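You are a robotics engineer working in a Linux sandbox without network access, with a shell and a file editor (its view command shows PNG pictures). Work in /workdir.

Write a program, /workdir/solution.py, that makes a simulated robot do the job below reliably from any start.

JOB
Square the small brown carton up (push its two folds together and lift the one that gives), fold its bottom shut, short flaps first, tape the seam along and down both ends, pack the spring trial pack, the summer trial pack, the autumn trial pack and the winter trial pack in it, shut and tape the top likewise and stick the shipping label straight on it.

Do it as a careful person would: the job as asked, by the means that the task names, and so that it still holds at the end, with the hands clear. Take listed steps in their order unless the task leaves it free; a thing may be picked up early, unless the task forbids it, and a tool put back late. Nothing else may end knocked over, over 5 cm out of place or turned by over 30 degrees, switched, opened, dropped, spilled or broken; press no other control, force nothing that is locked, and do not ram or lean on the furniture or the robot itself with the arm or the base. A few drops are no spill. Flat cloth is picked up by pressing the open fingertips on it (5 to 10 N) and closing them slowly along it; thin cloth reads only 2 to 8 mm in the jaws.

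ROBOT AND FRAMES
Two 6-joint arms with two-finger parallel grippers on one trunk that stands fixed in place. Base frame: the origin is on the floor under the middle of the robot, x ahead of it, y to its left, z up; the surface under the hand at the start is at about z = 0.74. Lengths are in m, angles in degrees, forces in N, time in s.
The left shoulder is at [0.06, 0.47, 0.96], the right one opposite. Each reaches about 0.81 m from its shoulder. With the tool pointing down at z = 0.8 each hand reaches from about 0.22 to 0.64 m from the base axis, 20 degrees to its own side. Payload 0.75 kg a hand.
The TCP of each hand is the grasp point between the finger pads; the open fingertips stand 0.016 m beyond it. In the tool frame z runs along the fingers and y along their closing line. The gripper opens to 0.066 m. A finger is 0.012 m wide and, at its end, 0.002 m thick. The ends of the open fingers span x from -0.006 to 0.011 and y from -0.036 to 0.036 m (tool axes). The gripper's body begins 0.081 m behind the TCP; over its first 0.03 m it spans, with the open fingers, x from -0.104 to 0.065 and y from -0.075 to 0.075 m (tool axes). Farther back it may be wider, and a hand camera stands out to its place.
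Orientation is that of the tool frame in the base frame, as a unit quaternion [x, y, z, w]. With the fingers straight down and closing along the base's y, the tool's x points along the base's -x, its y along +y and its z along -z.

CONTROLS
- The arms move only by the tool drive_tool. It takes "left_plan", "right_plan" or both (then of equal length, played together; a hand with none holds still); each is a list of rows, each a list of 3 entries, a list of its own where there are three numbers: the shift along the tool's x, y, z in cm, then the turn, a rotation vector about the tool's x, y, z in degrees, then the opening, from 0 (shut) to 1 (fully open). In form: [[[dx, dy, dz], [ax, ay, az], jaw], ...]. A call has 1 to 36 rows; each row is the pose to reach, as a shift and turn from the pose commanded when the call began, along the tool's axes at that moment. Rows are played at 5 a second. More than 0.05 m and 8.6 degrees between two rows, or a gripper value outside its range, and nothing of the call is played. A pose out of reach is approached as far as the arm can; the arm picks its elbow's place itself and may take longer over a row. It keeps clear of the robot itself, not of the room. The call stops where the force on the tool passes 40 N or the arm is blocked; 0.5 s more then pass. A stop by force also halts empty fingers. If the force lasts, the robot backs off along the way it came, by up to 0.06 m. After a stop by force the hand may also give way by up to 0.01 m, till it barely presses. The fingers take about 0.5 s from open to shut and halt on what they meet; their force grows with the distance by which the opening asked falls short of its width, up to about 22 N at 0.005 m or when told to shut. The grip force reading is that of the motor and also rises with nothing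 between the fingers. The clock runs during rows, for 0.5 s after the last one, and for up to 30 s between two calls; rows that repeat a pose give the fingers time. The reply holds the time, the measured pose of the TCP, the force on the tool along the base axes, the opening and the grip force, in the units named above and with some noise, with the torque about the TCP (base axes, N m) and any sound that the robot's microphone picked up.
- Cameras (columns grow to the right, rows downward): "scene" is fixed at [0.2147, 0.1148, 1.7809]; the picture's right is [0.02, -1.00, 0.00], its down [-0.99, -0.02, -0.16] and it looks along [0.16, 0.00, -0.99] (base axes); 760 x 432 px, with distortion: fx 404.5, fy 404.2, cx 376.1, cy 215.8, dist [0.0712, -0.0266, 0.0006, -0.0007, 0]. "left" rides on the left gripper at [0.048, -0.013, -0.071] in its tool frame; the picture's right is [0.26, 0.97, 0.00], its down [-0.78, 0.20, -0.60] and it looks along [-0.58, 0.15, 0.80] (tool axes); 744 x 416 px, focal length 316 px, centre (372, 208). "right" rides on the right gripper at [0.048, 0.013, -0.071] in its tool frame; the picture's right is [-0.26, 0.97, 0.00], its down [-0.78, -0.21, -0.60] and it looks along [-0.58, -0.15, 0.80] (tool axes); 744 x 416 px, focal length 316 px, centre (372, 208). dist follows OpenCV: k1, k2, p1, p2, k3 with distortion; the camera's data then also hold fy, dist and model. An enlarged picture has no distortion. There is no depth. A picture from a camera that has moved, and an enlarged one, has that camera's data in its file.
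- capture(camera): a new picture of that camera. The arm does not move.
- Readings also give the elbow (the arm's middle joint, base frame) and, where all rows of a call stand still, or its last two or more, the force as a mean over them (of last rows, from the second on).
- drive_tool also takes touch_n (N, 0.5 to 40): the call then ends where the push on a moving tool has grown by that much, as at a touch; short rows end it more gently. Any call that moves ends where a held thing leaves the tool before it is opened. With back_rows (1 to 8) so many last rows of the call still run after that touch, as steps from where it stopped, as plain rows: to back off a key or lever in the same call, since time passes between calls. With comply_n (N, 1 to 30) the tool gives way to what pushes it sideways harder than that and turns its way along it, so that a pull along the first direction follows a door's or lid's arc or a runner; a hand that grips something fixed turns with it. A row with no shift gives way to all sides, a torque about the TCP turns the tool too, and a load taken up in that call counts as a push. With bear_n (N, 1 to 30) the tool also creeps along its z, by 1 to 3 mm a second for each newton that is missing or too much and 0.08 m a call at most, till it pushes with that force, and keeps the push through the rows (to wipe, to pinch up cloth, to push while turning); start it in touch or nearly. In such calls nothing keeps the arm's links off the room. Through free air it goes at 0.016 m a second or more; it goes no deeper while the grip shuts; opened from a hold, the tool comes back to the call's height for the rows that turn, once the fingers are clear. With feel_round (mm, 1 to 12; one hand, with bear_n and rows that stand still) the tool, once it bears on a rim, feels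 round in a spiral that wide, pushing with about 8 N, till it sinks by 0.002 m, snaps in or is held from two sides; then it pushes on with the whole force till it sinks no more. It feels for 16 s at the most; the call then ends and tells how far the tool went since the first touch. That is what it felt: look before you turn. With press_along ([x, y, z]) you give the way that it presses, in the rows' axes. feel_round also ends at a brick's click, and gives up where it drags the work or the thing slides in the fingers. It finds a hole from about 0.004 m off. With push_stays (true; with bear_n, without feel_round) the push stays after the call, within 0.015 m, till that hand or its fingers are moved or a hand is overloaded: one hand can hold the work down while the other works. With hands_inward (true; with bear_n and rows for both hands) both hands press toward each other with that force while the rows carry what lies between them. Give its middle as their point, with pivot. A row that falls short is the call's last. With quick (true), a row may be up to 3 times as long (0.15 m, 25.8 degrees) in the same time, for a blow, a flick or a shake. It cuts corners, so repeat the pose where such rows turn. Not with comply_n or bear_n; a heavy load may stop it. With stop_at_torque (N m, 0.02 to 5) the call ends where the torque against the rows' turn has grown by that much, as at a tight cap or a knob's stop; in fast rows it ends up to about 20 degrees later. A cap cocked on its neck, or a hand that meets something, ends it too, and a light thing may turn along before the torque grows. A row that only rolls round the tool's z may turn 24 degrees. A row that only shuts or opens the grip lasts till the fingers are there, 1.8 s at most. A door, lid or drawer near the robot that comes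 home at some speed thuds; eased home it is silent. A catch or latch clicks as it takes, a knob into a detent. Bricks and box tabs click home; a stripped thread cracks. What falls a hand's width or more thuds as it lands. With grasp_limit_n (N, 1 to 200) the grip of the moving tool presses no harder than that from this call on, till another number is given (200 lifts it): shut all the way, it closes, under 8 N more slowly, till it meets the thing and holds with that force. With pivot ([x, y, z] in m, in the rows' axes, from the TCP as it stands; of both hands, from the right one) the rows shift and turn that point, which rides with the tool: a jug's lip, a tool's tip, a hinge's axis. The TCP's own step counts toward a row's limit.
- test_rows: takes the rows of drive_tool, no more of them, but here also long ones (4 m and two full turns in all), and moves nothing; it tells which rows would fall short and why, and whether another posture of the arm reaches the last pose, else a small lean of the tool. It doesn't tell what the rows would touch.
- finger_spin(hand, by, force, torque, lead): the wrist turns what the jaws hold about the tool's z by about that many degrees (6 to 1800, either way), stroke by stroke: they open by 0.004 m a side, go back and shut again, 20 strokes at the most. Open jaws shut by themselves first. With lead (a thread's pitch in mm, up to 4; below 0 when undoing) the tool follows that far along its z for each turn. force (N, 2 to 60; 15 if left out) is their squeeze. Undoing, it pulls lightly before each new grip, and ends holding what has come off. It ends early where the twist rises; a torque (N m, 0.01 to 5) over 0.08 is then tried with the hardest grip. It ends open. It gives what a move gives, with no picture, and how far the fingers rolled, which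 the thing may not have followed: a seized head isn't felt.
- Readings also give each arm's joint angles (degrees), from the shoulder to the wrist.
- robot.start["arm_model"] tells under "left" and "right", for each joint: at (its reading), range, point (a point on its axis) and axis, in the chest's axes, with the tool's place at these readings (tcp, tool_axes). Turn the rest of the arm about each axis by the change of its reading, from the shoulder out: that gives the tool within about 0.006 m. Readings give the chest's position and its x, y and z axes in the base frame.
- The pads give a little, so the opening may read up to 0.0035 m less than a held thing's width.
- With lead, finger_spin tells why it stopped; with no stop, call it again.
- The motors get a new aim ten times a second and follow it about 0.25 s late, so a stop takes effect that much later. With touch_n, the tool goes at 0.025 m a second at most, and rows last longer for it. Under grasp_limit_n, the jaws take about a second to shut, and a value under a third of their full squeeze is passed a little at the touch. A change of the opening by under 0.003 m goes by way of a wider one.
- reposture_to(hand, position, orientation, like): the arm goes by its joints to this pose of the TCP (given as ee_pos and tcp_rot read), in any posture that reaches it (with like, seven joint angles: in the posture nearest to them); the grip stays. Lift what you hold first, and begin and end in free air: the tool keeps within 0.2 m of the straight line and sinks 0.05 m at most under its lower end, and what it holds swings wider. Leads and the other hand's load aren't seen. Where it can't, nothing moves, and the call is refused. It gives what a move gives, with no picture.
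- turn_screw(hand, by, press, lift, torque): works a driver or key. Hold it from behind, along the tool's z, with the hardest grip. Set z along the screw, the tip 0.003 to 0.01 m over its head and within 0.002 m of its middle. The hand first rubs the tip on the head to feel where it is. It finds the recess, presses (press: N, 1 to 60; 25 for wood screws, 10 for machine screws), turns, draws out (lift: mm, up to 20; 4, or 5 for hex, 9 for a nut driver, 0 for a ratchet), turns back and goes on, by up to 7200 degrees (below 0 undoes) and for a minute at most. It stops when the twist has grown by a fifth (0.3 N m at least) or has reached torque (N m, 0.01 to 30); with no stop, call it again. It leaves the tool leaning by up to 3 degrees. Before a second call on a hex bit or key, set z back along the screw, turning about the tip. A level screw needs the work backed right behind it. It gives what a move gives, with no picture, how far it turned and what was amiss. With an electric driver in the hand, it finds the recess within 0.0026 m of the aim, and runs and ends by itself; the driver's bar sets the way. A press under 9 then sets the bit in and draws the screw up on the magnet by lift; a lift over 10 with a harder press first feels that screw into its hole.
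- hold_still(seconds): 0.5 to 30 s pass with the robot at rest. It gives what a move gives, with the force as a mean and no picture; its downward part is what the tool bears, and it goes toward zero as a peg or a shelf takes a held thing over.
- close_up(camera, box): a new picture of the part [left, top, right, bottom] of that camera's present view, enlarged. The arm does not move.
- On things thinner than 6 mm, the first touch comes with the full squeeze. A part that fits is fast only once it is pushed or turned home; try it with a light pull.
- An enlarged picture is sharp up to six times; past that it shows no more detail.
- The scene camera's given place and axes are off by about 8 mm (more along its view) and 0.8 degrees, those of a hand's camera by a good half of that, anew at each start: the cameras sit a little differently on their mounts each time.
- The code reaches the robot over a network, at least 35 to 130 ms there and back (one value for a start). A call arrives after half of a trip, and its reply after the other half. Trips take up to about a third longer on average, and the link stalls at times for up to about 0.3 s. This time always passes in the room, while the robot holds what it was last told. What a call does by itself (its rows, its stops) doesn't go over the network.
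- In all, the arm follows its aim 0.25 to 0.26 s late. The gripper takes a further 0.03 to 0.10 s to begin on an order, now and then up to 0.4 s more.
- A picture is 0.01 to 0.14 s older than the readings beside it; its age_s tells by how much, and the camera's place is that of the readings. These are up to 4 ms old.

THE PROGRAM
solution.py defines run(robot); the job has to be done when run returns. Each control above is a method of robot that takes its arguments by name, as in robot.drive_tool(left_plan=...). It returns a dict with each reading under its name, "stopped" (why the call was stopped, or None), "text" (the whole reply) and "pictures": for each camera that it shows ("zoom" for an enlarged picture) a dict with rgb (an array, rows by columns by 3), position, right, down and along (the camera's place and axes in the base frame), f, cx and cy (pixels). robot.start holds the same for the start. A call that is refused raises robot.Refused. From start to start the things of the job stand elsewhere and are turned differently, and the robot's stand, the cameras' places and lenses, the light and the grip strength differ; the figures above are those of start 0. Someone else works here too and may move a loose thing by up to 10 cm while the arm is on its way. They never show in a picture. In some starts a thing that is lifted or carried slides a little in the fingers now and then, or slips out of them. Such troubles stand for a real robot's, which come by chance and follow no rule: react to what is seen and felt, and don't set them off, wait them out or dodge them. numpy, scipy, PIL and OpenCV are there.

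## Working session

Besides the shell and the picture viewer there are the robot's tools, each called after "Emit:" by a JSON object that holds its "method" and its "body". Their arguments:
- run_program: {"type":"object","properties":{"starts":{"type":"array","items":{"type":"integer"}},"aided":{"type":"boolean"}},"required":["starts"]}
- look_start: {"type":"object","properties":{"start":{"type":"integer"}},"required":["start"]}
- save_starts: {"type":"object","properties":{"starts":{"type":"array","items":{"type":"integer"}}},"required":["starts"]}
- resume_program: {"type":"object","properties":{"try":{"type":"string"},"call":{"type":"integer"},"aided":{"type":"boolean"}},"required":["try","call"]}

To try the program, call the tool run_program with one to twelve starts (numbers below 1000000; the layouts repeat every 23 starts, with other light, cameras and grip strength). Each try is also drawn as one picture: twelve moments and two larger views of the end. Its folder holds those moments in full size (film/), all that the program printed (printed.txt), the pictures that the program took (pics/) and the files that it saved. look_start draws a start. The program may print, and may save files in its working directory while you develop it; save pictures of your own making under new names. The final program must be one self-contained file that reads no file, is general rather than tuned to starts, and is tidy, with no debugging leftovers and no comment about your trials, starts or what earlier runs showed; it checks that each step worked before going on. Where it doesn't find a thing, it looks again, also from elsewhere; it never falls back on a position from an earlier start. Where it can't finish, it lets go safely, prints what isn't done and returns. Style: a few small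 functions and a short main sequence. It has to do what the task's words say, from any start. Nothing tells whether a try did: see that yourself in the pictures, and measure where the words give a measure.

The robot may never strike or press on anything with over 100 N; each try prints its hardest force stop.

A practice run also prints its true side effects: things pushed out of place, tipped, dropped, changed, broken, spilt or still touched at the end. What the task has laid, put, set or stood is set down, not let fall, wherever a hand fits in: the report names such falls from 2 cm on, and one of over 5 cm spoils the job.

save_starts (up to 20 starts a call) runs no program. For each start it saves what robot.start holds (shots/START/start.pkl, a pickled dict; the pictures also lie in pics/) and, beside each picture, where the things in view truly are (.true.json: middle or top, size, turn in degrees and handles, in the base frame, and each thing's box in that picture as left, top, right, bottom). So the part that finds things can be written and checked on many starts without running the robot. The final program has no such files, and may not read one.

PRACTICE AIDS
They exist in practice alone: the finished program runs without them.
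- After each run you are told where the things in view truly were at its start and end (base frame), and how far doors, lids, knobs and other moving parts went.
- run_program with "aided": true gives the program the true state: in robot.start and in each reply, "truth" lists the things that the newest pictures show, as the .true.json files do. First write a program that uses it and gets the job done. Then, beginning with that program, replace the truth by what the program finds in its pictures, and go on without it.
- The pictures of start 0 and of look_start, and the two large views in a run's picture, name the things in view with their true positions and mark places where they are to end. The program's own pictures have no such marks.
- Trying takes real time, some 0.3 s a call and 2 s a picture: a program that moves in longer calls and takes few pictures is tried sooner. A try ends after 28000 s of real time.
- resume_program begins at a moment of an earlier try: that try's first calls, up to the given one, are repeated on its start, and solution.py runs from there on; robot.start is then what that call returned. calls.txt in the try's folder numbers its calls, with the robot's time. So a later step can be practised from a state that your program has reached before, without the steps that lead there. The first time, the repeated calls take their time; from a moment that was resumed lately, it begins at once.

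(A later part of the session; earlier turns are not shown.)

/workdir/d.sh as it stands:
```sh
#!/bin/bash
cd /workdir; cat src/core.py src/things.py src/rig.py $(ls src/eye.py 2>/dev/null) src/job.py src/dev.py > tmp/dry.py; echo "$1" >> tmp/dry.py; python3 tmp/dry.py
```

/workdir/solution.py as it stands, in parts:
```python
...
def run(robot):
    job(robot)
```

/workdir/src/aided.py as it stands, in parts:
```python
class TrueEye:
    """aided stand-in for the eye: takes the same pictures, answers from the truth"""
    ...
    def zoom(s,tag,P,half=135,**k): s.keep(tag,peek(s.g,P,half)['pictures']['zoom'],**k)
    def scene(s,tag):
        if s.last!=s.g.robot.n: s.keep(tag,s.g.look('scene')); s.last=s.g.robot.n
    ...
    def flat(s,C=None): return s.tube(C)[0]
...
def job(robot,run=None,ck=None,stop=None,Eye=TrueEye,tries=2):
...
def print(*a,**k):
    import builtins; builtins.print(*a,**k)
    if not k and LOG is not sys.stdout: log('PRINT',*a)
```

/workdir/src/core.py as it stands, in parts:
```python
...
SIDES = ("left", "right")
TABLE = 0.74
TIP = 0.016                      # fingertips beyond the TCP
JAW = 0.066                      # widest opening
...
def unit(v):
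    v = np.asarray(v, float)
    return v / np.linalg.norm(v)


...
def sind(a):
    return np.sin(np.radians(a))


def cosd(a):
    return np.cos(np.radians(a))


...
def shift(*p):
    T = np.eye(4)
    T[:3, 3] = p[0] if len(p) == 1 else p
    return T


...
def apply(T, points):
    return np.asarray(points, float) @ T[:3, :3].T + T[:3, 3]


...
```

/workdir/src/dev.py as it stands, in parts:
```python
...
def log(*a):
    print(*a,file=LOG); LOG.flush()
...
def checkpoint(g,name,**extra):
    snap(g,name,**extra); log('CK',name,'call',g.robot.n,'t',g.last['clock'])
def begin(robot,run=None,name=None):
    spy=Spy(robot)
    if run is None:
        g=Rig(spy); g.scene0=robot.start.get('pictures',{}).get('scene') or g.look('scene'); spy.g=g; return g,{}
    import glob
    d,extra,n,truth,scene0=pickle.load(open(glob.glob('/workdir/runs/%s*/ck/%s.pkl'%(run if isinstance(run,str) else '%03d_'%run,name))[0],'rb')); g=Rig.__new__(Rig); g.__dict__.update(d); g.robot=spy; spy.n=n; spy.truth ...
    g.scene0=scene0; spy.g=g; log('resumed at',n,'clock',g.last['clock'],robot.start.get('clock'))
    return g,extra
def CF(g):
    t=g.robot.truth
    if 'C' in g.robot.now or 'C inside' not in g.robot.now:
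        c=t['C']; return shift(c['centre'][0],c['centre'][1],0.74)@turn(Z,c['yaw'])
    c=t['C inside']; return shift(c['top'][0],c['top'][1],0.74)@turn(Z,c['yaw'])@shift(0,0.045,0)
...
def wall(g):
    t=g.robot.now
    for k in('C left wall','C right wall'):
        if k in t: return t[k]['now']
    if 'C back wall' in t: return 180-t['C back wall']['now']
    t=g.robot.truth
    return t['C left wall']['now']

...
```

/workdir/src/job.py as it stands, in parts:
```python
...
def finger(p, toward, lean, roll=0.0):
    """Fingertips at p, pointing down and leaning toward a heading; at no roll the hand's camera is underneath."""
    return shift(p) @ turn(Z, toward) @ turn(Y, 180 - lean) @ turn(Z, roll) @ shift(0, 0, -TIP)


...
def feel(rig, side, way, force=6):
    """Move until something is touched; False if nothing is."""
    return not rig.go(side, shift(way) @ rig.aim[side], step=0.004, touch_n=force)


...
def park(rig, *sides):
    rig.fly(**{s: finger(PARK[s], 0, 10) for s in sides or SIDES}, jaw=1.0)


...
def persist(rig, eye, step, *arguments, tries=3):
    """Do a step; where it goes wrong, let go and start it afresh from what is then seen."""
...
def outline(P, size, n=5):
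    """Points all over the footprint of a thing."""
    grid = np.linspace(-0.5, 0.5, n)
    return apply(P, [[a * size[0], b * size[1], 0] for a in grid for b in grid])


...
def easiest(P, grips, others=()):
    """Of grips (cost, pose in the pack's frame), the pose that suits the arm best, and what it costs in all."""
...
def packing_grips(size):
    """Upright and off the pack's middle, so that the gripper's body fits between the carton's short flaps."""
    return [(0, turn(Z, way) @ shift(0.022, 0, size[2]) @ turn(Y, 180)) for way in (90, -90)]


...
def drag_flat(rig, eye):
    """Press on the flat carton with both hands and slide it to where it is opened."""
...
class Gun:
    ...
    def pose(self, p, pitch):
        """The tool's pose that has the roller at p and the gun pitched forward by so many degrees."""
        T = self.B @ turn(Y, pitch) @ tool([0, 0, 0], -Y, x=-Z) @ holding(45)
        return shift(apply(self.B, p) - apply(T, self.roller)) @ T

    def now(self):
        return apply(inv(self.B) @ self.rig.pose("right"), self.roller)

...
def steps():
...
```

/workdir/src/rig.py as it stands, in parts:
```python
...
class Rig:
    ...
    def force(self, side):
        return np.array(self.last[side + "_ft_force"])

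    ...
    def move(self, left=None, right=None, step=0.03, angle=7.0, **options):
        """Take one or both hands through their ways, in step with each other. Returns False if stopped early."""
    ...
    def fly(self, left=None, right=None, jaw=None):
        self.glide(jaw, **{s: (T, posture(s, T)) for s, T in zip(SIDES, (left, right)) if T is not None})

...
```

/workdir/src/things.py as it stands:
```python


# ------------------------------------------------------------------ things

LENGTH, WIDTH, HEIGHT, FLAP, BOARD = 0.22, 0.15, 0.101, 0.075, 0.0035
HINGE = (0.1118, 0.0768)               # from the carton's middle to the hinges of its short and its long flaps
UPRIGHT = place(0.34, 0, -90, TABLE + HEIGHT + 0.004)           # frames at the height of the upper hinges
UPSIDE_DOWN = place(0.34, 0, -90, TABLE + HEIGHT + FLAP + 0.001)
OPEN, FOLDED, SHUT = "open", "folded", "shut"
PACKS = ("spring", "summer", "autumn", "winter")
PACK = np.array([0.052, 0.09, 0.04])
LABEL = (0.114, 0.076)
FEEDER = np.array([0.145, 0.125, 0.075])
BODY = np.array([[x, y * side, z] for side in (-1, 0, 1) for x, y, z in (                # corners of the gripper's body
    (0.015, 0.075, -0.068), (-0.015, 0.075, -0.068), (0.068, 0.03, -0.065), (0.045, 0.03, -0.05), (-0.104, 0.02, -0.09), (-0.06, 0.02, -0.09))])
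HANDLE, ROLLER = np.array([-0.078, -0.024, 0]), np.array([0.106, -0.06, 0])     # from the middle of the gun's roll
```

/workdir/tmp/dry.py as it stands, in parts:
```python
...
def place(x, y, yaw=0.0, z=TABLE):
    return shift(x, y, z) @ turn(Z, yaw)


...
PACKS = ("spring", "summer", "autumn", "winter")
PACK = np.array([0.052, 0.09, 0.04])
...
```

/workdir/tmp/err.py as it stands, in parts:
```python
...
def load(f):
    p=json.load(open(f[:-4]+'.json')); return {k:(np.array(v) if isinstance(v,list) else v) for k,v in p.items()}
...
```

```bash
cd /workdir && python3 -c "
import json,glob
for s in (0,3,11):
    t=json.load(open(glob.glob('shots/%d/pics/*scene.true.json'%s)[0]))
    t=t if isinstance(t,list) else t.get('things',t)
    for x in t:
        if 'carton' in x['name'] and (s==0 or 'wall' in x['name']): print({k:v for k,v in x.items() if k!='box'})
"; for r in 022_start11 023_start11 023_start16 024_start11 071_start8; do echo == $r; grep -v LIMIT runs/$r/log.txt | cut -c1-170 | tail -n +1 | grep -n -i -E "push|^[0-9]+ |^ +[0-9]+ |^z " | head -14; done; ls runs | tail -12; python3 -c "import mujoco" 
```

```text
{'name': 'small brown carton', 'centre': [0.422, -0.049, 0.742], 'size': [0.22, 0.101, 0.004], 'yaw': -72.0, 'tilt': 0, 'foot_top_z': [0.74, 0.743]}
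{'name': 'small brown carton inside', 'top': [0.38, -0.063, 0.818], 'size': [0.208, 0.138], 'yaw': -72.0}
{'name': 'small brown carton left bottom flap', 'centre': [0.33, -0.042, 0.748], 'handles': [[0.31, -0.074, 0.749]], 'moves': 'turns', 'axis': [0.31, -0.95, 0.03], 'pivot': [0.366, -0.03, 0.748], 'now': 0.0, 'shut_open': [90.0, 0.0]}
{'name': 'small brown carton front bottom flap', 'centre': [0.338, -0.077, 0.742], 'handles': [[0.298, -0.052, 0.742]], 'moves': 'turns', 'axis': [-0.31, 0.95, 0.0], 'pivot': [0.374, -0.065, 0.742], 'now': 0.0, 'shut_open': [90.0, 0.0]}
{'name': 'small brown carton left wall', 'centre': [0.411, -0.015, 0.748], 'moves': 'turns', 'axis': [-0.95, -0.31, 0.0], 'pivot': [0.434, -0.087, 0.749], 'now': 2.0, 'shut_open': [90.0, 0.0]}
{'name': 'small brown carton left top flap', 'centre': [0.491, 0.011, 0.748], 'handles': [[0.52, 0.021, 0.748]], 'moves': 'turns', 'axis': [-0.31, 0.95, -0.03], 'pivot': [0.455, -0.001, 0.748], 'now': 0.0, 'shut_open': [90.0, 0.0]}
{'name': 'small brown carton back bottom flap', 'centre': [0.385, -0.219, 0.751], 'handles': [[0.368, -0.262, 0.751]], 'moves': 'turns', 'axis': [0.31, -0.95, 0.0], 'pivot': [0.421, -0.207, 0.751], 'now': 0.0, 'shut_open': [90.0, 0.0]}
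{'name': 'small brown carton front top flap', 'centre': [0.506, -0.021, 0.742], 'handles': [[0.534, -0.011, 0.742]], 'moves': 'turns', 'axis': [0.31, -0.95, 0.0], 'pivot': [0.47, -0.033, 0.742], 'now': 0.0, 'shut_open': [90.0, 0.0]}
{'name': 'small brown carton back wall', 'centre': [0.469, -0.191, 0.751], 'moves': 'turns', 'axis': [-0.95, -0.31, 0.0], 'pivot': [0.504, -0.295, 0.749], 'now': 178.0, 'shut_open': [90.0, 0.0]}
{'name': 'small brown carton back top flap', 'centre': [0.553, -0.163, 0.751], 'handles': [[0.582, -0.154, 0.751]], 'moves': 'turns', 'axis': [-0.31, 0.95, 0.0], 'pivot': [0.517, -0.175, 0.751], 'now': 0.0, 'shut_open': [90.0, 0.0]}
{'name': 'small brown carton left wall', 'centre': [0.5, -0.061, 0.748], 'moves': 'turns', 'axis': [-1.0, 0.05, 0.0], 'pivot': [0.497, -0.136, 0.749], 'now': 2.0, 'shut_open': [90.0, 0.0]}
{'name': 'small brown carton back wall', 'centre': [0.491, -0.245, 0.751], 'moves': 'turns', 'axis': [-1.0, 0.05, 0.0], 'pivot': [0.486, -0.355, 0.749], 'now': 178.0, 'shut_open': [90.0, 0.0]}
{'name': 'small brown carton left wall', 'centre': [0.386, -0.085, 0.748], 'moves': 'turns', 'axis': [-1.0, -0.03, 0.0], 'pivot': [0.388, -0.16, 0.749], 'now': 2.0, 'shut_open': [90.0, 0.0]}
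{'name': 'small brown carton back wall', 'centre': [0.392, -0.27, 0.751], 'moves': 'turns', 'axis': [-1.0, -0.03, 0.0], 'pivot': [0.395, -0.38, 0.749], 'now': 178.0, 'shut_open': [90.0, 0.0]}
== 022_start11
1:push #4 bbf=0.0 btf=0.0 bw=177.3 fbf=0.1 ftf=0.0 lbf=0.0 ltf=0.0 lw=2.7 | ([0.407, -0.118, 0.742], -91.0, 0) | F [-9.  25.  10.6] [ -2.8 -21.1   1.4]
3:20 #6 bbf=0.0 btf=0.0 bw=160.8 fbf=0.1 ftf=0.0 lbf=0.0 ltf=0.0 lw=19.2 | ([0.412, -0.116, 0.742], -93.0, 0) | F [7.9 5.5 5.2] [  3.1 -13.6  -1.3]
4:30 #8 bw=162.2 fbf=0.1 ftf=0.2 lbf=0.0 ltf=0.0 lw=17.8 rbf=-0.0 rtf=-0.0 | ([0.409, -0.112, 0.749], -92.0, 4) | F [6.4 3.8 4.5] [  1.4 -11.1  -0.9]
5:45 #10 bbf=0.0 btf=0.0 bw=136.7 ftf=0.2 lbf=0.0 ltf=0.0 lw=43.4 rbf=-0.0 rtf=-0.0 | ([0.409, -0.115, 0.742], -93.0, 0) | F [7.6 2.2 4.4] [ 0.7 -7.1  2.9]
6:60 #12 bbf=0.0 btf=0.0 bw=119.7 lbf=0.0 ltf=0.0 lw=60.3 rbf=-0.0 rtf=-0.0 rw=60.3 | ([0.396, -0.126, 0.744], -90.0, 1) | F [ 0.3  0.8 11.9] [ 0.9 -2.5  2.2]
7:75 #14 bbf=0.0 btf=0.0 bw=145.9 lbf=0.0 ltf=0.0 lw=34.1 rbf=-0.0 rtf=-0.0 rw=34.1 | ([0.395, -0.119, 0.78], -89.0, 20) | F [ 0.7 -1.6  8.9] [-0.8 -0.3  1.4]
8:88 #16 bbf=0.0 btf=0.0 bw=143.5 lbf=0.0 ltf=0.0 lw=36.6 rbf=-0.0 rtf=-0.0 rw=36.6 | ([0.398, -0.118, 0.782], -88.0, 21) | F [-2.6  2.6 15.3] [ -2.5 -12.5   5.2]
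== 023_start11
5:push #13 bbf=0.0 btf=0.0 bw=177.7 fbf=0.1 ftf=0.1 lbf=0.0 ltf=0.0 lw=2.3 | ([0.413, -0.08, 0.742], -90.0, 0) | F [-8.4 23.3  9.4] [ -3.9 -20.3   1.5]
7:20 15.6 [  1.9 -11.3  -2.2]
8:30 15.7 [-0.2 -9.9 -2.1]
9:45 16.5 [  0.3 -12.   -0.7]
10:60 46.1 [ -4.4 -12.4   6.2]
11:75 64.4 [ -6.2 -13.1  16.7]
13:90 17.9 [-2.3 -2.7 -1.4] [ 0.398 -0.018]
14:105 17.9 [-3.8 -3.7  0.3] [ 0.398 -0.018]
15:120 17.9 [-4.  -4.   0.5] [ 0.398 -0.018]
16:132 17.9 [-4.8 -6.1  0. ] [ 0.398 -0.018]
== 023_start16
5:push #13 bbf=0.0 btf=0.0 bw=177.9 fbf=0.1 ftf=0.1 lbf=0.0 ltf=0.0 lw=2.1 | None | F [-8.  22.5 10.2] [ -5.3 -21.2   1. ]
7:20 16.5 [ 1.  -9.6 -2.6]
8:30 11.3 [-1.1 -9.2 -2.3]
9:45 2.0 [ -1.1 -15.7  -1.1]
10:60 2.1 [ -2.4 -22.1   3. ]
12:75 2.5 [3.  1.3 0.2]
14:90 2.0 [-4.1 -3.5 -0.3] [ 0.413 -0.05 ]
15:105 2.0 [-4.7 -4.5 -0.4] [ 0.413 -0.05 ]
16:120 2.0 [-4.3 -5.6 -1.1] [ 0.413 -0.05 ]
17:132 2.0 [-6.9 -6.6  0.5] [ 0.413 -0.05 ]
== 024_start11
8:z 0.004153846153846172 0.003192307692307714
9:push #32 bbf=0.0 btf=0.0 bw=178.0 fbf=0.1 ftf=0.1 lbf=0.0 ltf=0.0 lw=2.0 | ([0.414, -0.081, 0.742], -91.0, 0) | F [-9.6 26.8 12.6] [ -4.3 -23.2   2.5]
10:10 5.7 [-8.8 24.3 11.2] [  2.2 -20.6  -2.8] [ 0.414 -0.081]
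11:20 13.3 [ 1.7 16.7 12.8] [ -0.5 -21.8   0. ] [ 0.419 -0.082]
12:30 21.3 [7.1 9.2 7.3] [ -1.  -20.2   1.3] [ 0.424 -0.08 ]
13:45 36.4 [ 6.8 10.3  7.8] [ -2.3 -20.2   7.8] [ 0.424 -0.077]
14:60 53.9 [8.2 8.9 5.8] [ -2.4 -16.7  16. ] [ 0.424 -0.077]
15:72 70.3 [5.  9.  3.3] [-0.9 -9.7 14.4] [ 0.423 -0.077]
16:85 84.3 [6.  7.4 3.6] [ 1.4 -7.3 19.8] [ 0.422 -0.077]
18:100 102.2 [ 2.9 -1.9 -2.7] [-1.6 -4.1  7.2] [ 0.416 -0.069]
19:115 120.6 [ 4.4 -1.6 -3.1] [-3.9 -5.7  1.5] [ 0.413 -0.074]
20:132 135.0 [ 3.3 -2.  -0.8] [-5.5 -9.7  5.8] [ 0.41  -0.066]
== 071_start8
26:    130 35 [0.401 0.021] -85 [ 4 -2 -2] [-5 -6  0]
071_start2
071_start22
071_start6
071_start8
074_start10
074_start13
074_start14
074_start6
074_start8
075_start10
075_start14
075_start8
```

```bash
cd /workdir && cat > tmp/opn.py <<'EOF'
def opn(robot):
    g,x=begin(robot); eye=TrueEye(g); g.task='x'; park(g)
    for what,step,*a in steps()[:4]:
        persist(g,eye,step,*a,tries=2)
    C=drag_flat(g,eye); checkpoint(g,'dragged')
    def L(push,z,lean=30,jaw=1.0): return C@finger([push-0.11,-0.7*max(push,0),z],0,lean,-90)@shift(0,-jaw*JAW/2,0),jaw
    def R(push,z,lean,a=0):
        fold=np.array([0.11+0.15*cosd(a),0,0.15*sind(a)])
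        return C@finger(fold-push*unit(fold+0.11*X)+[0,-0.3*max(push,0),z],180,lean,90),0.0
    def tipz(s): return apply(g.pose(s),[0,JAW/2*(s=='left'),TIP])[2]
    for lean in (8,24,-3):
        g.fly(L(-0.022,0.1)[0],R(-0.022,0.1,lean)[0],jaw=0.0); C=eye.flat(C)
        g.move(L(-0.022,0.02),R(-0.022,0.02,lean))
        z0={};a0={}
        for s in SIDES:
            feel(g,s,-0.045*Z); z0[s]=tipz(s)
        log('lean',lean,'table',{s:round(z0[s]-TABLE,4) for s in SIDES},g.force('left'),g.force('right'))
        for hl,hr,pr in ((0,4,34),(3.5,4,34),(3.5,8.5,34),(0,8.5,34),(3.5,8.5,18),(5.5,8.5,34)):
            want={'left':z0['left']+hl/1000,'right':z0['right']+hr/1000}; zl,zr=want['left']-TABLE,want['right']-TABLE
            g.move([L(-0.015,zl+0.012),L(-0.008,zl)],[R(-0.015,zr+0.012,lean),R(-0.008,zr,lean)],step=0.008)
            for _ in range(4):
                el,er=want['left']-tipz('left'),want['right']-tipz('right')
                if max(abs(el),abs(er))<0.0008: break
                zl+=el; zr+=er; g.move(L(-0.008,zl),R(-0.008,zr,lean))
            g.move(L(0.007,zl),R(0.009,zr,lean),step=0.006); h1=[round(1000*(tipz(s)-z0[s]),1) for s in SIDES]
            g.move(L(0.022*pr/34,zl),R(pr/1000,zr,lean),step=0.008); h2=[round(1000*(tipz(s)-z0[s]),1) for s in SIDES]; F=[round(g.force(s)[1]) for s in SIDES]
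            g.move(L(0.022*pr/34,zl),R(pr/1000,zr,lean,12),step=0.008); h3=[round(1000*(tipz(s)-z0[s]),1) for s in SIDES]
            eye.zoom('t',apply(C,[0.07,0,0.02]),165)
            log('  want',hl,hr,pr,'aim %.0f %.0f'%(1000*(zl+TABLE-want['left']),1000*(zr+TABLE-want['right'])),'h',h1,h2,h3,'F',F,[round(g.force(s)[1]) for s in SIDES],'WALL',wall(g),'tilt',g.robot.now.get('C',{}).get('tilt'))
            g.move([L(0.01,zl),L(-0.018,zl+0.003)],[R(0.01,zr,lean,2),R(-0.018,zr,lean)],step=0.01)
            eye.zoom('t',apply(C,[0.07,0,0.02]),165); C=CF(g)
            if wall(g)>2.05: log('   rest',wall(g))
        g.move(L(-0.022,0.1),R(-0.022,0.1,lean))
EOF
cat > bx.sh <<'EOF'
#!/bin/bash
# build with an extra experiment file: bx.sh file 'call'
cd /workdir; rm -f tmp/counter; cat src/core.py src/things.py src/rig.py $(ls src/eye.py 2>/dev/null) src/job.py src/dev.py src/aided.py $1 > solution.py; printf "def run(robot):\n    $2\n" >> solution.py; python3 -m py_compile solution.py && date
EOF
chmod +x bx.sh; python3 -c "
exec(open('src/core.py').read())
T=finger([0,0,0],0,30,-90)@shift(0,-JAW/2,0); print(apply(T,[0,JAW/2,TIP]))"; ./bx.sh tmp/opn.py 'opn(robot)'; nproc; grep -c "CK" runs/07[145]*/log.txt; grep "CK s4" runs/07[145]*/log.txt
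```

```text
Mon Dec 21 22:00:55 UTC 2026
2
runs/071_start10/log.txt:5
runs/071_start13/log.txt:5
runs/071_start2/log.txt:4
runs/071_start22/log.txt:4
runs/071_start6/log.txt:3
runs/071_start8/log.txt:5
runs/074_start10/log.txt:5
runs/074_start13/log.txt:5
runs/074_start14/log.txt:5
runs/074_start6/log.txt:5
runs/074_start8/log.txt:5
runs/075_start10/log.txt:5
runs/075_start14/log.txt:5
runs/075_start8/log.txt:5
runs/071_start10/log.txt:CK s4 call 32 t 53.1
runs/071_start13/log.txt:CK s4 call 37 t 60.3
runs/071_start8/log.txt:CK s4 call 35 t 59.1
runs/074_start10/log.txt:CK s4 call 19 t 31.3
runs/074_start13/log.txt:CK s4 call 35 t 57.4
runs/074_start14/log.txt:CK s4 call 36 t 58.2
runs/074_start6/log.txt:CK s4 call 50 t 88.5
runs/074_start8/log.txt:CK s4 call 36 t 57.7
runs/075_start10/log.txt:CK s4 call 31 t 50.4
runs/075_start14/log.txt:CK s4 call 34 t 57.0
runs/075_start8/log.txt:CK s4 call 35 t 55.1Traceback (most recent call last):
  File "<string>", line 3, in <module>
    T=finger([0,0,0],0,30,-90)@shift(0,-JAW/2,0); print(apply(T,[0,JAW/2,TIP]))
      ^^^^^^
NameError: name 'finger' is not defined. Did you mean: 'filter'?
```

```bash
cd /workdir && cat > tmp/which.py <<'EOF'
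import json,glob
for s in range(23):
    t=json.load(open(glob.glob('shots/%d/pics/*scene.true.json'%s)[0])); t={x['name']:x for x in (t if isinstance(t,list) else t['things'])}
    P={n:place(*t[n+' trial pack']['centre'][:2],t[n+' trial pack']['yaw']) for n in PACKS if n+' trial pack' in t}
    k=sum(not(outline(p,PACK,2)[:,1].min()>0.18 and easiest(p,packing_grips(PACK),[(q,PACK) for m,q in P.items() if m!=n])[1]<45) for n,p in P.items())
    c=t.get('small brown carton',{}); print(s,len(P),'move',k,c.get('centre'),c.get('yaw'))
EOF
./d.sh "$(cat tmp/which.py)"
```

```text
0 4 move 2 [0.422, -0.049, 0.742] -72.0
1 4 move 2 [0.471, -0.083, 0.742] -66.0
2 4 move 3 None None
3 4 move 2 None None
4 4 move 2 [0.45, -0.101, 0.742] -91.0
5 4 move 2 None None
6 4 move 3 None None
7 4 move 2 [0.468, -0.067, 0.742] -105.0
8 4 move 2 None None
9 4 move 2 [0.335, -0.076, 0.742] -77.0
10 4 move 1 None None
11 4 move 2 [0.387, -0.12, 0.742] -88.0
12 4 move 2 None None
13 4 move 2 None None
14 4 move 2 [0.462, -0.097, 0.742] -69.0
15 4 move 2 [0.459, -0.066, 0.742] -104.0
16 4 move 2 None None
17 4 move 2 None None
18 4 move 1 [0.406, -0.092, 0.742] -67.0
19 4 move 2 [0.434, -0.071, 0.742] -62.0
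20 4 move 1 [0.4, -0.045, 0.742] -90.0
21 4 move 2 None None
22 4 move 2 [0.493, -0.029, 0.742] -99.0
```

Emit:
{"method": "run_program", "body": {"starts": [11,10,20,18], "aided": true}}

```text
start 11: the program crashed; ended at 194 s after 150 calls; force stops 0; side effects: trial carton back is still touched; trial carton left is still touched; picture: runs/076_start11/film.png
truly, at the start (base frame, m): small brown carton middle [0.387, -0.12, 0.742], turned -88.0 degrees; spring trial pack middle [0.31, 0.357, 0.76], turned -109.0 degrees; small brown carton inside top [0.343, -0.122, 0.818], turned -88.0 degrees; summer trial pack middle [0.29, 0.193, 0.76], turned 73.0 degrees; autumn trial pack middle [0.442, 0.344, 0.76], turned 149.0 degrees; winter trial pack middle [0.438, 0.142, 0.76], turned 128.0 degrees; shipping label middle [0.575, 0.172, 0.815], turned -97.0 degrees; small brown carton left wall middle [0.386, -0.085, 0.748], turned to 2.0 degrees (shut 90.0, open 0.0); small brown carton left bottom flap middle [0.301, -0.088, 0.748], turned to 0.0 degrees (shut 90.0, open 0.0); small brown carton front bottom flap middle [0.298, -0.123, 0.742], turned to 0.0 degrees (shut 90.0, open 0.0); small brown carton left top flap middle [0.471, -0.083, 0.748], turned to 0.0 degrees (shut 90.0, open 0.0); small brown carton front top flap middle [0.476, -0.118, 0.742], turned to 0.0 degrees (shut 90.0, open 0.0); small brown carton back wall middle [0.392, -0.27, 0.751], turned to 178.0 degrees (shut 90.0, open 0.0); small brown carton back bottom flap middle [0.303, -0.273, 0.751], turned to 0.0 degrees (shut 90.0, open 0.0); small brown carton back top flap middle [0.48, -0.267, 0.751], turned to 0.0 degrees (shut 90.0, open 0.0); label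 feeder middle [0.601, 0.168, 0.777], turned -97.0 degrees
truly, at the end (base frame, m): small brown carton middle [0.433, -0.2, 0.743], turned -78.0 degrees; spring trial pack middle [0.31, 0.357, 0.76], turned -109.0 degrees; small brown carton inside top [0.39, -0.21, 0.82], turned -78.0 degrees; summer trial pack middle [0.349, 0.264, 0.76], turned 71.0 degrees; autumn trial pack middle [0.442, 0.344, 0.76], turned 149.0 degrees; winter trial pack middle [0.554, 0.395, 0.76], turned 31.0 degrees; shipping label middle [0.575, 0.172, 0.815], turned -97.0 degrees; small brown carton left wall middle [0.426, -0.166, 0.75], turned to 2.0 degrees (shut 90.0, open 0.0); small brown carton left bottom flap middle [0.343, -0.184, 0.75], turned to -0.1 degrees (shut 90.0, open 0.0); small brown carton back wall middle [0.466, -0.346, 0.75], turned to 178.0 degrees (shut 90.0, open 0.0); small brown carton left top flap middle [0.509, -0.147, 0.75], turned to 0.0 degrees (shut 90.0, open 0.0); small brown carton front bottom flap middle [0.347, -0.219, 0.743], turned to 0.3 degrees (shut 90.0, open 0.0); red tape gun middle [0.412, -0.546, 0.769], turned 6.0 degrees; small brown carton front top flap middle [0.52, -0.181, 0.743], turned to 0.3 degrees (shut 90.0, open 0.0); small brown carton back top flap middle [0.552, -0.327, 0.75], turned to 0.0 degrees (shut 90.0, open 0.0); small brown carton back bottom flap middle [0.379, -0.365, 0.75], turned to 0.0 degrees (shut 90.0, open 0.0)
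truly, parts that move: small brown carton left wall turns from 90 (shut) to 0 (open) degrees: 2 at the start, 2 to 8.1 on the way, 2 at the end; small brown carton left bottom flap turns from 90 (shut) to 0 (open) degrees: 0 at the start, -0.1 to 0 on the way, -0.1 at the end; small brown carton front bottom flap turns from 90 (shut) to 0 (open) degrees: 0 at the start, 0 to 0.4 on the way, 0.3 at the end; small brown carton left top flap turns from 90 (shut) to 0 (open) degrees: 0 at the start, 0 to 0 on the way, 0 at the end; small brown carton front top flap turns from 90 (shut) to 0 (open) degrees: 0 at the start, 0 to 0.3 on the way, 0.3 at the end; small brown carton back wall turns from 90 (shut) to 0 (open) degrees: 178 at the start, 171.9 to 178 on the way, 178 at the end; small brown carton back bottom flap turns from 90 (shut) to 0 (open) degrees: 0 at the start, 0 to 0 on the way, 0 at the end; small brown carton back top flap turns from 90 (shut) to 0 (open) degrees: 0 at the start, 0 to 0 on the way, 0 at the end
set aside: the summer pack is not between the fingers
Traceback (most recent call last):
  File "solution.py", line 1278, in run
    opn(robot)
    ~~~^^^^^^^
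  File "solution.py", line 1269, in opn
    g.move(L(0.022*pr/34,zl),R(pr/1000,zr,lean),step=0.008); h2=[round(1000*(tipz(s)-z0[s]),1) for s in SIDES]; F=[round(g.force(s)[1]) for s in SIDES]
    ~~~~~~^^^^^^^^^^^^^^^^^^^^^^^^^^^^^^^^^^^^^^^^^^^^^^^^^
  File "solution.py", line 257, in move
    return all(self.play({s: r[k:k + size] for s, r in rows.items()}, options) for k in range(0, total, size))
  File "solution.py", line 257, in <genexpr>
    return all(self.play({s: r[k:k + size] for s, r in rows.items()}, options) for k in range(0, total, size))
               ~~~~~~~~~^^^^^^^^^^^^^^^^^^^^^^^^^^^^^^^^^^^^^^^^^^^^^^^^^^^^^^
  File "solution.py", line 294, in play
    raise Stopped(why or "a pose is out of reach")
<run_path>.Stopped: a pose is out of reach

start 10: the program crashed; ended at 88 s after 53 calls; force stops 1, the hardest at 40 N; side effects: trial carton is still touched; trial carton back is still touched; picture: runs/076_start10/film.png
truly, at the start (base frame, m): spring trial pack middle [0.246, 0.255, 0.76], turned -58.0 degrees; small brown carton inside top [0.272, -0.116, 0.818], turned -56.0 degrees; summer trial pack middle [0.389, 0.41, 0.76], turned -66.0 degrees; autumn trial pack middle [0.405, 0.235, 0.76], turned -62.0 degrees; winter trial pack middle [0.312, 0.11, 0.76], turned -147.0 degrees; shipping label middle [0.526, 0.193, 0.815], turned -108.0 degrees; small brown carton left wall middle [0.289, -0.062, 0.748], turned to 2.0 degrees (shut 90.0, open 0.0); small brown carton left top flap middle [0.36, -0.015, 0.748], turned to 0.0 degrees (shut 90.0, open 0.0); small brown carton front top flap middle [0.383, -0.042, 0.742], turned to 0.0 degrees (shut 90.0, open 0.0); small brown carton left bottom flap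 middle [0.218, -0.109, 0.748], turned to 0.0 degrees (shut 90.0, open 0.0); small brown carton front bottom flap middle [0.235, -0.14, 0.742], turned to 0.0 degrees (shut 90.0, open 0.0); small brown carton back wall middle [0.392, -0.216, 0.751], turned to 178.0 degrees (shut 90.0, open 0.0); small brown carton back top flap middle [0.466, -0.167, 0.751], turned to 0.0 degrees (shut 90.0, open 0.0); label feeder middle [0.551, 0.185, 0.777], turned -108.0 degrees; small brown carton back bottom flap middle [0.318, -0.265, 0.751], turned to 0.0 degrees (shut 90.0, open 0.0); small brown carton right wall middle [0.411, -0.245, 0.744], turned to 2.0 degrees (shut 90.0, open 0.0)
truly, at the end (base frame, m): small brown carton middle [0.389, -0.044, 0.744], turned -83.0 degrees; spring trial pack middle [0.246, 0.255, 0.76], turned -58.0 degrees; small brown carton inside top [0.345, -0.051, 0.821], turned -83.0 degrees; autumn trial pack middle [0.405, 0.235, 0.76], turned -62.0 degrees; winter trial pack middle [0.535, 0.419, 0.76], turned -91.0 degrees; shipping label middle [0.526, 0.193, 0.815], turned -108.0 degrees; small brown carton left wall middle [0.385, -0.01, 0.751], turned to 2.0 degrees (shut 90.0, open 0.0); small brown carton right wall middle [0.411, -0.228, 0.743], turned to 2.0 degrees (shut 90.0, open 0.0); small brown carton left top flap middle [0.47, 0.0, 0.751], turned to 0.0 degrees (shut 90.0, open 0.0); small brown carton left bottom flap middle [0.301, -0.02, 0.751], turned to 0.0 degrees (shut 90.0, open 0.0); red tape gun middle [0.429, -0.422, 0.769], turned 23.0 degrees; small brown carton back wall middle [0.407, -0.193, 0.75], turned to 178.0 degrees (shut 90.0, open 0.0); small brown carton right bottom flap middle [0.326, -0.238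, 0.743], turned to 0.1 degrees (shut 90.0, open 0.0); small brown carton right top flap middle [0.495, -0.218, 0.743], turned to 0.0 degrees (shut 90.0, open 0.0); small brown carton front top flap middle [0.477, -0.034, 0.744], turned to 0.1 degrees (shut 90.0, open 0.0); small brown carton front bottom flap middle [0.301, -0.055, 0.744], turned to 0.1 degrees (shut 90.0, open 0.0)
truly, parts that move: small brown carton left wall turns from 90 (shut) to 0 (open) degrees: 2 at the start, 2 to 2 on the way, 2 at the end; small brown carton left top flap turns from 90 (shut) to 0 (open) degrees: 0 at the start, 0 to 0 on the way, 0 at the end; small brown carton front top flap turns from 90 (shut) to 0 (open) degrees: 0 at the start, 0 to 0.1 on the way, 0.1 at the end; small brown carton left bottom flap turns from 90 (shut) to 0 (open) degrees: 0 at the start, 0 to 0 on the way, 0 at the end; small brown carton front bottom flap turns from 90 (shut) to 0 (open) degrees: 0 at the start, 0 to 0.1 on the way, 0.1 at the end; small brown carton back wall turns from 90 (shut) to 0 (open) degrees: 178 at the start, 178 to 178 on the way, 178 at the end; small brown carton back top flap turns from 90 (shut) to 0 (open) degrees: 0 at the start, 0 to 0 on the way, 0 at the end; small brown carton back bottom flap turns from 90 (shut) to 0 (open) degrees: 0 at the start, 0 to 0 on the way, 0 at the end
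Traceback (most recent call last):
  File "solution.py", line 1278, in run
    opn(robot)
    ~~~^^^^^^^
  File "solution.py", line 1270, in opn
    g.move(L(0.022*pr/34,zl),R(pr/1000,zr,lean,12),step=0.008); h3=[round(1000*(tipz(s)-z0[s]),1) for s in SIDES]
    ~~~~~~^^^^^^^^^^^^^^^^^^^^^^^^^^^^^^^^^^^^^^^^^^^^^^^^^^^^
  File "solution.py", line 257, in move
    return all(self.play({s: r[k:k + size] for s, r in rows.items()}, options) for k in range(0, total, size))
  File "solution.py", line 257, in <genexpr>
    return all(self.play({s: r[k:k + size] for s, r in rows.items()}, options) for k in range(0, total, size))
               ~~~~~~~~~^^^^^^^^^^^^^^^^^^^^^^^^^^^^^^^^^^^^^^^^^^^^^^^^^^^^^^
  File "solution.py", line 294, in play
    raise Stopped(why or "a pose is out of reach")
<run_path>.Stopped: stopped in row 2 (left hand): the force on the tool passed its limit at 40 N (the readings are from after the stop); the commanded pose is now the measured one

start 20: the program crashed; ended at 210 s after 171 calls; force stops 1, the hardest at 45 N; side effects: tc label feed is still touched; picture: runs/076_start20/film.png
truly, at the start (base frame, m): small brown carton middle [0.4, -0.045, 0.742], turned -90.0 degrees; spring trial pack middle [0.305, 0.27, 0.76], turned -88.0 degrees; small brown carton inside top [0.355, -0.045, 0.818], turned -90.0 degrees; summer trial pack middle [0.377, 0.191, 0.76], turned -106.0 degrees; autumn trial pack middle [0.43, 0.27, 0.76], turned -91.0 degrees; winter trial pack middle [0.441, 0.348, 0.76], turned 96.0 degrees; shipping label middle [0.555, 0.23, 0.815], turned -90.0 degrees; small brown carton left bottom flap middle [0.315, -0.01, 0.748], turned to 0.0 degrees (shut 90.0, open 0.0); small brown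 carton left wall middle [0.4, -0.01, 0.748], turned to 2.0 degrees (shut 90.0, open 0.0); small brown carton front bottom flap middle [0.311, -0.045, 0.742], turned to 0.0 degrees (shut 90.0, open 0.0); small brown carton left top flap middle [0.485, -0.01, 0.748], turned to 0.0 degrees (shut 90.0, open 0.0); small brown carton front top flap middle [0.489, -0.045, 0.742], turned to 0.0 degrees (shut 90.0, open 0.0); small brown carton back bottom flap middle [0.311, -0.195, 0.751], turned to 0.0 degrees (shut 90.0, open 0.0); small brown carton back wall middle [0.4, -0.195, 0.751], turned to 178.0 degrees (shut 90.0, open 0.0); small brown carton back top flap middle [0.489, -0.195, 0.751], turned to 0.0 degrees (shut 90.0, open 0.0); label feeder middle [0.581, 0.23, 0.777], turned -90.0 degrees
truly, at the end (base frame, m): small brown carton middle [0.475, 0.07, 0.742], turned -100.0 degrees; spring trial pack middle [0.305, 0.27, 0.76], turned -88.0 degrees; small brown carton inside top [0.431, 0.078, 0.818], turned -100.0 degrees; summer trial pack middle [0.312, 0.42, 0.76], turned -90.0 degrees; autumn trial pack middle [0.43, 0.27, 0.76], turned -91.0 degrees; winter trial pack middle [0.441, 0.348, 0.76], turned 96.0 degrees; shipping label middle [0.554, 0.233, 0.815], turned -92.0 degrees; small brown carton left wall middle [0.481, 0.105, 0.748], turned to 2.0 degrees (shut 90.0, open 0.0); small brown carton left bottom flap middle [0.398, 0.12, 0.748], turned to -0.0 degrees (shut 90.0, open 0.0); small brown carton left top flap middle [0.565, 0.089, 0.748], turned to -0.0 degrees (shut 90.0, open 0.0); small brown carton back wall middle [0.448, -0.077, 0.751], turned to 178.0 degrees (shut 90.0, open 0.0); small brown carton front bottom flap middle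 [0.387, 0.086, 0.742], turned to 0.3 degrees (shut 90.0, open 0.0); small brown carton front top flap middle [0.562, 0.054, 0.742], turned to 0.3 degrees (shut 90.0, open 0.0); small brown carton back top flap middle [0.535, -0.093, 0.751], turned to 0.1 degrees (shut 90.0, open 0.0); small brown carton back bottom flap middle [0.36, -0.061, 0.751], turned to 0.2 degrees (shut 90.0, open 0.0); label feeder middle [0.58, 0.232, 0.777], turned -92.0 degrees
truly, parts that move: small brown carton left bottom flap turns from 90 (shut) to 0 (open) degrees: 0 at the start, 0 to 0 on the way, -0 at the end; small brown carton left wall turns from 90 (shut) to 0 (open) degrees: 2 at the start, 2 to 8.2 on the way, 2 at the end; small brown carton front bottom flap turns from 90 (shut) to 0 (open) degrees: 0 at the start, 0 to 0.3 on the way, 0.3 at the end; small brown carton left top flap turns from 90 (shut) to 0 (open) degrees: 0 at the start, 0 to 0 on the way, -0 at the end; small brown carton front top flap turns from 90 (shut) to 0 (open) degrees: 0 at the start, 0 to 0.3 on the way, 0.3 at the end; small brown carton back bottom flap turns from 90 (shut) to 0 (open) degrees: 0 at the start, 0 to 0.2 on the way, 0.2 at the end; small brown carton back wall turns from 90 (shut) to 0 (open) degrees: 178 at the start, 171.8 to 178 on the way, 178 at the end; small brown carton back top flap turns from 90 (shut) to 0 (open) degrees: 0 at the start, 0 to 0.1 on the way, 0.1 at the end
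Traceback (most recent call last):
  File "solution.py", line 1278, in run
    opn(robot)
    ~~~^^^^^^^
  File "solution.py", line 1267, in opn
    zl+=el; zr+=er; g.move(L(-0.008,zl),R(-0.008,zr,lean))
                    ~~~~~~^^^^^^^^^^^^^^^^^^^^^^^^^^^^^^^^
  File "solution.py", line 257, in move
    return all(self.play({s: r[k:k + size] for s, r in rows.items()}, options) for k in range(0, total, size))
  File "solution.py", line 257, in <genexpr>
    return all(self.play({s: r[k:k + size] for s, r in rows.items()}, options) for k in range(0, total, size))
               ~~~~~~~~~^^^^^^^^^^^^^^^^^^^^^^^^^^^^^^^^^^^^^^^^^^^^^^^^^^^^^^
  File "solution.py", line 294, in play
    raise Stopped(why or "a pose is out of reach")
<run_path>.Stopped: stopped in row 1 (left hand): the force on the tool passed its limit at 45 N (the readings are from after the stop); the commanded pose is now the measured one

start 18: the program crashed; ended at 40 s after 24 calls; force stops 0; side effects: none; picture: runs/076_start18/film.png
truly, at the start (base frame, m): small brown carton middle [0.406, -0.092, 0.742], turned -67.0 degrees; spring trial pack middle [0.382, 0.418, 0.76], turned 66.0 degrees; small brown carton inside top [0.365, -0.11, 0.818], turned -67.0 degrees; summer trial pack middle [0.458, 0.211, 0.76], turned -89.0 degrees; autumn trial pack middle [0.318, 0.137, 0.76], turned 31.0 degrees; winter trial pack middle [0.381, 0.31, 0.76], turned 60.0 degrees; shipping label middle [0.588, 0.172, 0.815], turned -94.0 degrees; small brown carton left wall middle [0.392, -0.06, 0.748], turned to 2.0 degrees (shut 90.0, open 0.0); small brown carton left bottom flap middle [0.314, -0.093, 0.748], turned to 0.0 degrees (shut 90.0, open 0.0); small brown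 carton front bottom flap middle [0.324, -0.127, 0.742], turned to 0.0 degrees (shut 90.0, open 0.0); small brown carton left top flap middle [0.47, -0.026, 0.748], turned to 0.0 degrees (shut 90.0, open 0.0); small brown carton front top flap middle [0.487, -0.057, 0.742], turned to 0.0 degrees (shut 90.0, open 0.0); small brown carton back wall middle [0.465, -0.23, 0.751], turned to 178.0 degrees (shut 90.0, open 0.0); small brown carton back bottom flap middle [0.383, -0.265, 0.751], turned to 0.0 degrees (shut 90.0, open 0.0); small brown carton back top flap middle [0.546, -0.195, 0.751], turned to 0.0 degrees (shut 90.0, open 0.0); label feeder middle [0.614, 0.17, 0.777], turned -94.0 degrees
truly, at the end (base frame, m): small brown carton middle [0.406, -0.092, 0.742], turned -67.0 degrees; spring trial pack middle [0.382, 0.418, 0.76], turned 66.0 degrees; small brown carton inside top [0.365, -0.11, 0.818], turned -67.0 degrees; summer trial pack middle [0.458, 0.211, 0.76], turned -89.0 degrees; autumn trial pack middle [0.318, 0.136, 0.76], turned 31.0 degrees; winter trial pack middle [0.381, 0.31, 0.76], turned 60.0 degrees; shipping label middle [0.588, 0.172, 0.815], turned -94.0 degrees; red tape gun middle [0.443, -0.43, 0.769], turned 17.0 degrees; small brown carton back bottom flap middle [0.383, -0.265, 0.751], turned to 0.0 degrees (shut 90.0, open 0.0); small brown carton back wall middle [0.465, -0.23, 0.751], turned to 178.0 degrees (shut 90.0, open 0.0); small brown carton front bottom flap middle [0.324, -0.127, 0.742], turned to 0.0 degrees (shut 90.0, open 0.0); small brown carton left bottom flap middle [0.314, -0.093, 0.748], turned to 0.0 degrees (shut 90.0, open 0.0)
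truly, parts that move: small brown carton left wall turns from 90 (shut) to 0 (open) degrees: 2 at the start, 2 to 2 on the way, 2 at the end; small brown carton left bottom flap turns from 90 (shut) to 0 (open) degrees: 0 at the start, 0 to 0 on the way, 0 at the end; small brown carton front bottom flap turns from 90 (shut) to 0 (open) degrees: 0 at the start, 0 to 0 on the way, 0 at the end; small brown carton left top flap turns from 90 (shut) to 0 (open) degrees: 0 at the start, 0 to 0 on the way, 0 at the end; small brown carton front top flap turns from 90 (shut) to 0 (open) degrees: 0 at the start, 0 to 0 on the way, 0 at the end; small brown carton back wall turns from 90 (shut) to 0 (open) degrees: 178 at the start, 178 to 178 on the way, 178 at the end; small brown carton back bottom flap turns from 90 (shut) to 0 (open) degrees: 0 at the start, 0 to 0 on the way, 0 at the end; small brown carton back top flap turns from 90 (shut) to 0 (open) degrees: 0 at the start, 0 to 0 on the way, 0 at the end
set aside: a finger has come down on the autumn pack
set aside: a finger has come down on the autumn pack
Traceback (most recent call last):
  File "solution.py", line 1278, in run
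    opn(robot)
    ~~~^^^^^^^
  File "solution.py", line 1247, in opn
    persist(g,eye,step,*a,tries=2)
    ~~~~~~~^^^^^^^^^^^^^^^^^^^^^^^
  File "solution.py", line 381, in persist
    return step(rig, eye, *arguments)
  File "solution.py", line 494, in set_aside
    size, grip = take_pack(rig, eye, name, any_grips, others)
                 ~~~~~~~~~^^^^^^^^^^^^^^^^^^^^^^^^^^^^^^^^^^^
  File "solution.py", line 465, in take_pack
    raise Failed("a finger has come down on the %s pack" % name)
<run_path>.Failed: a finger has come down on the autumn pack
```

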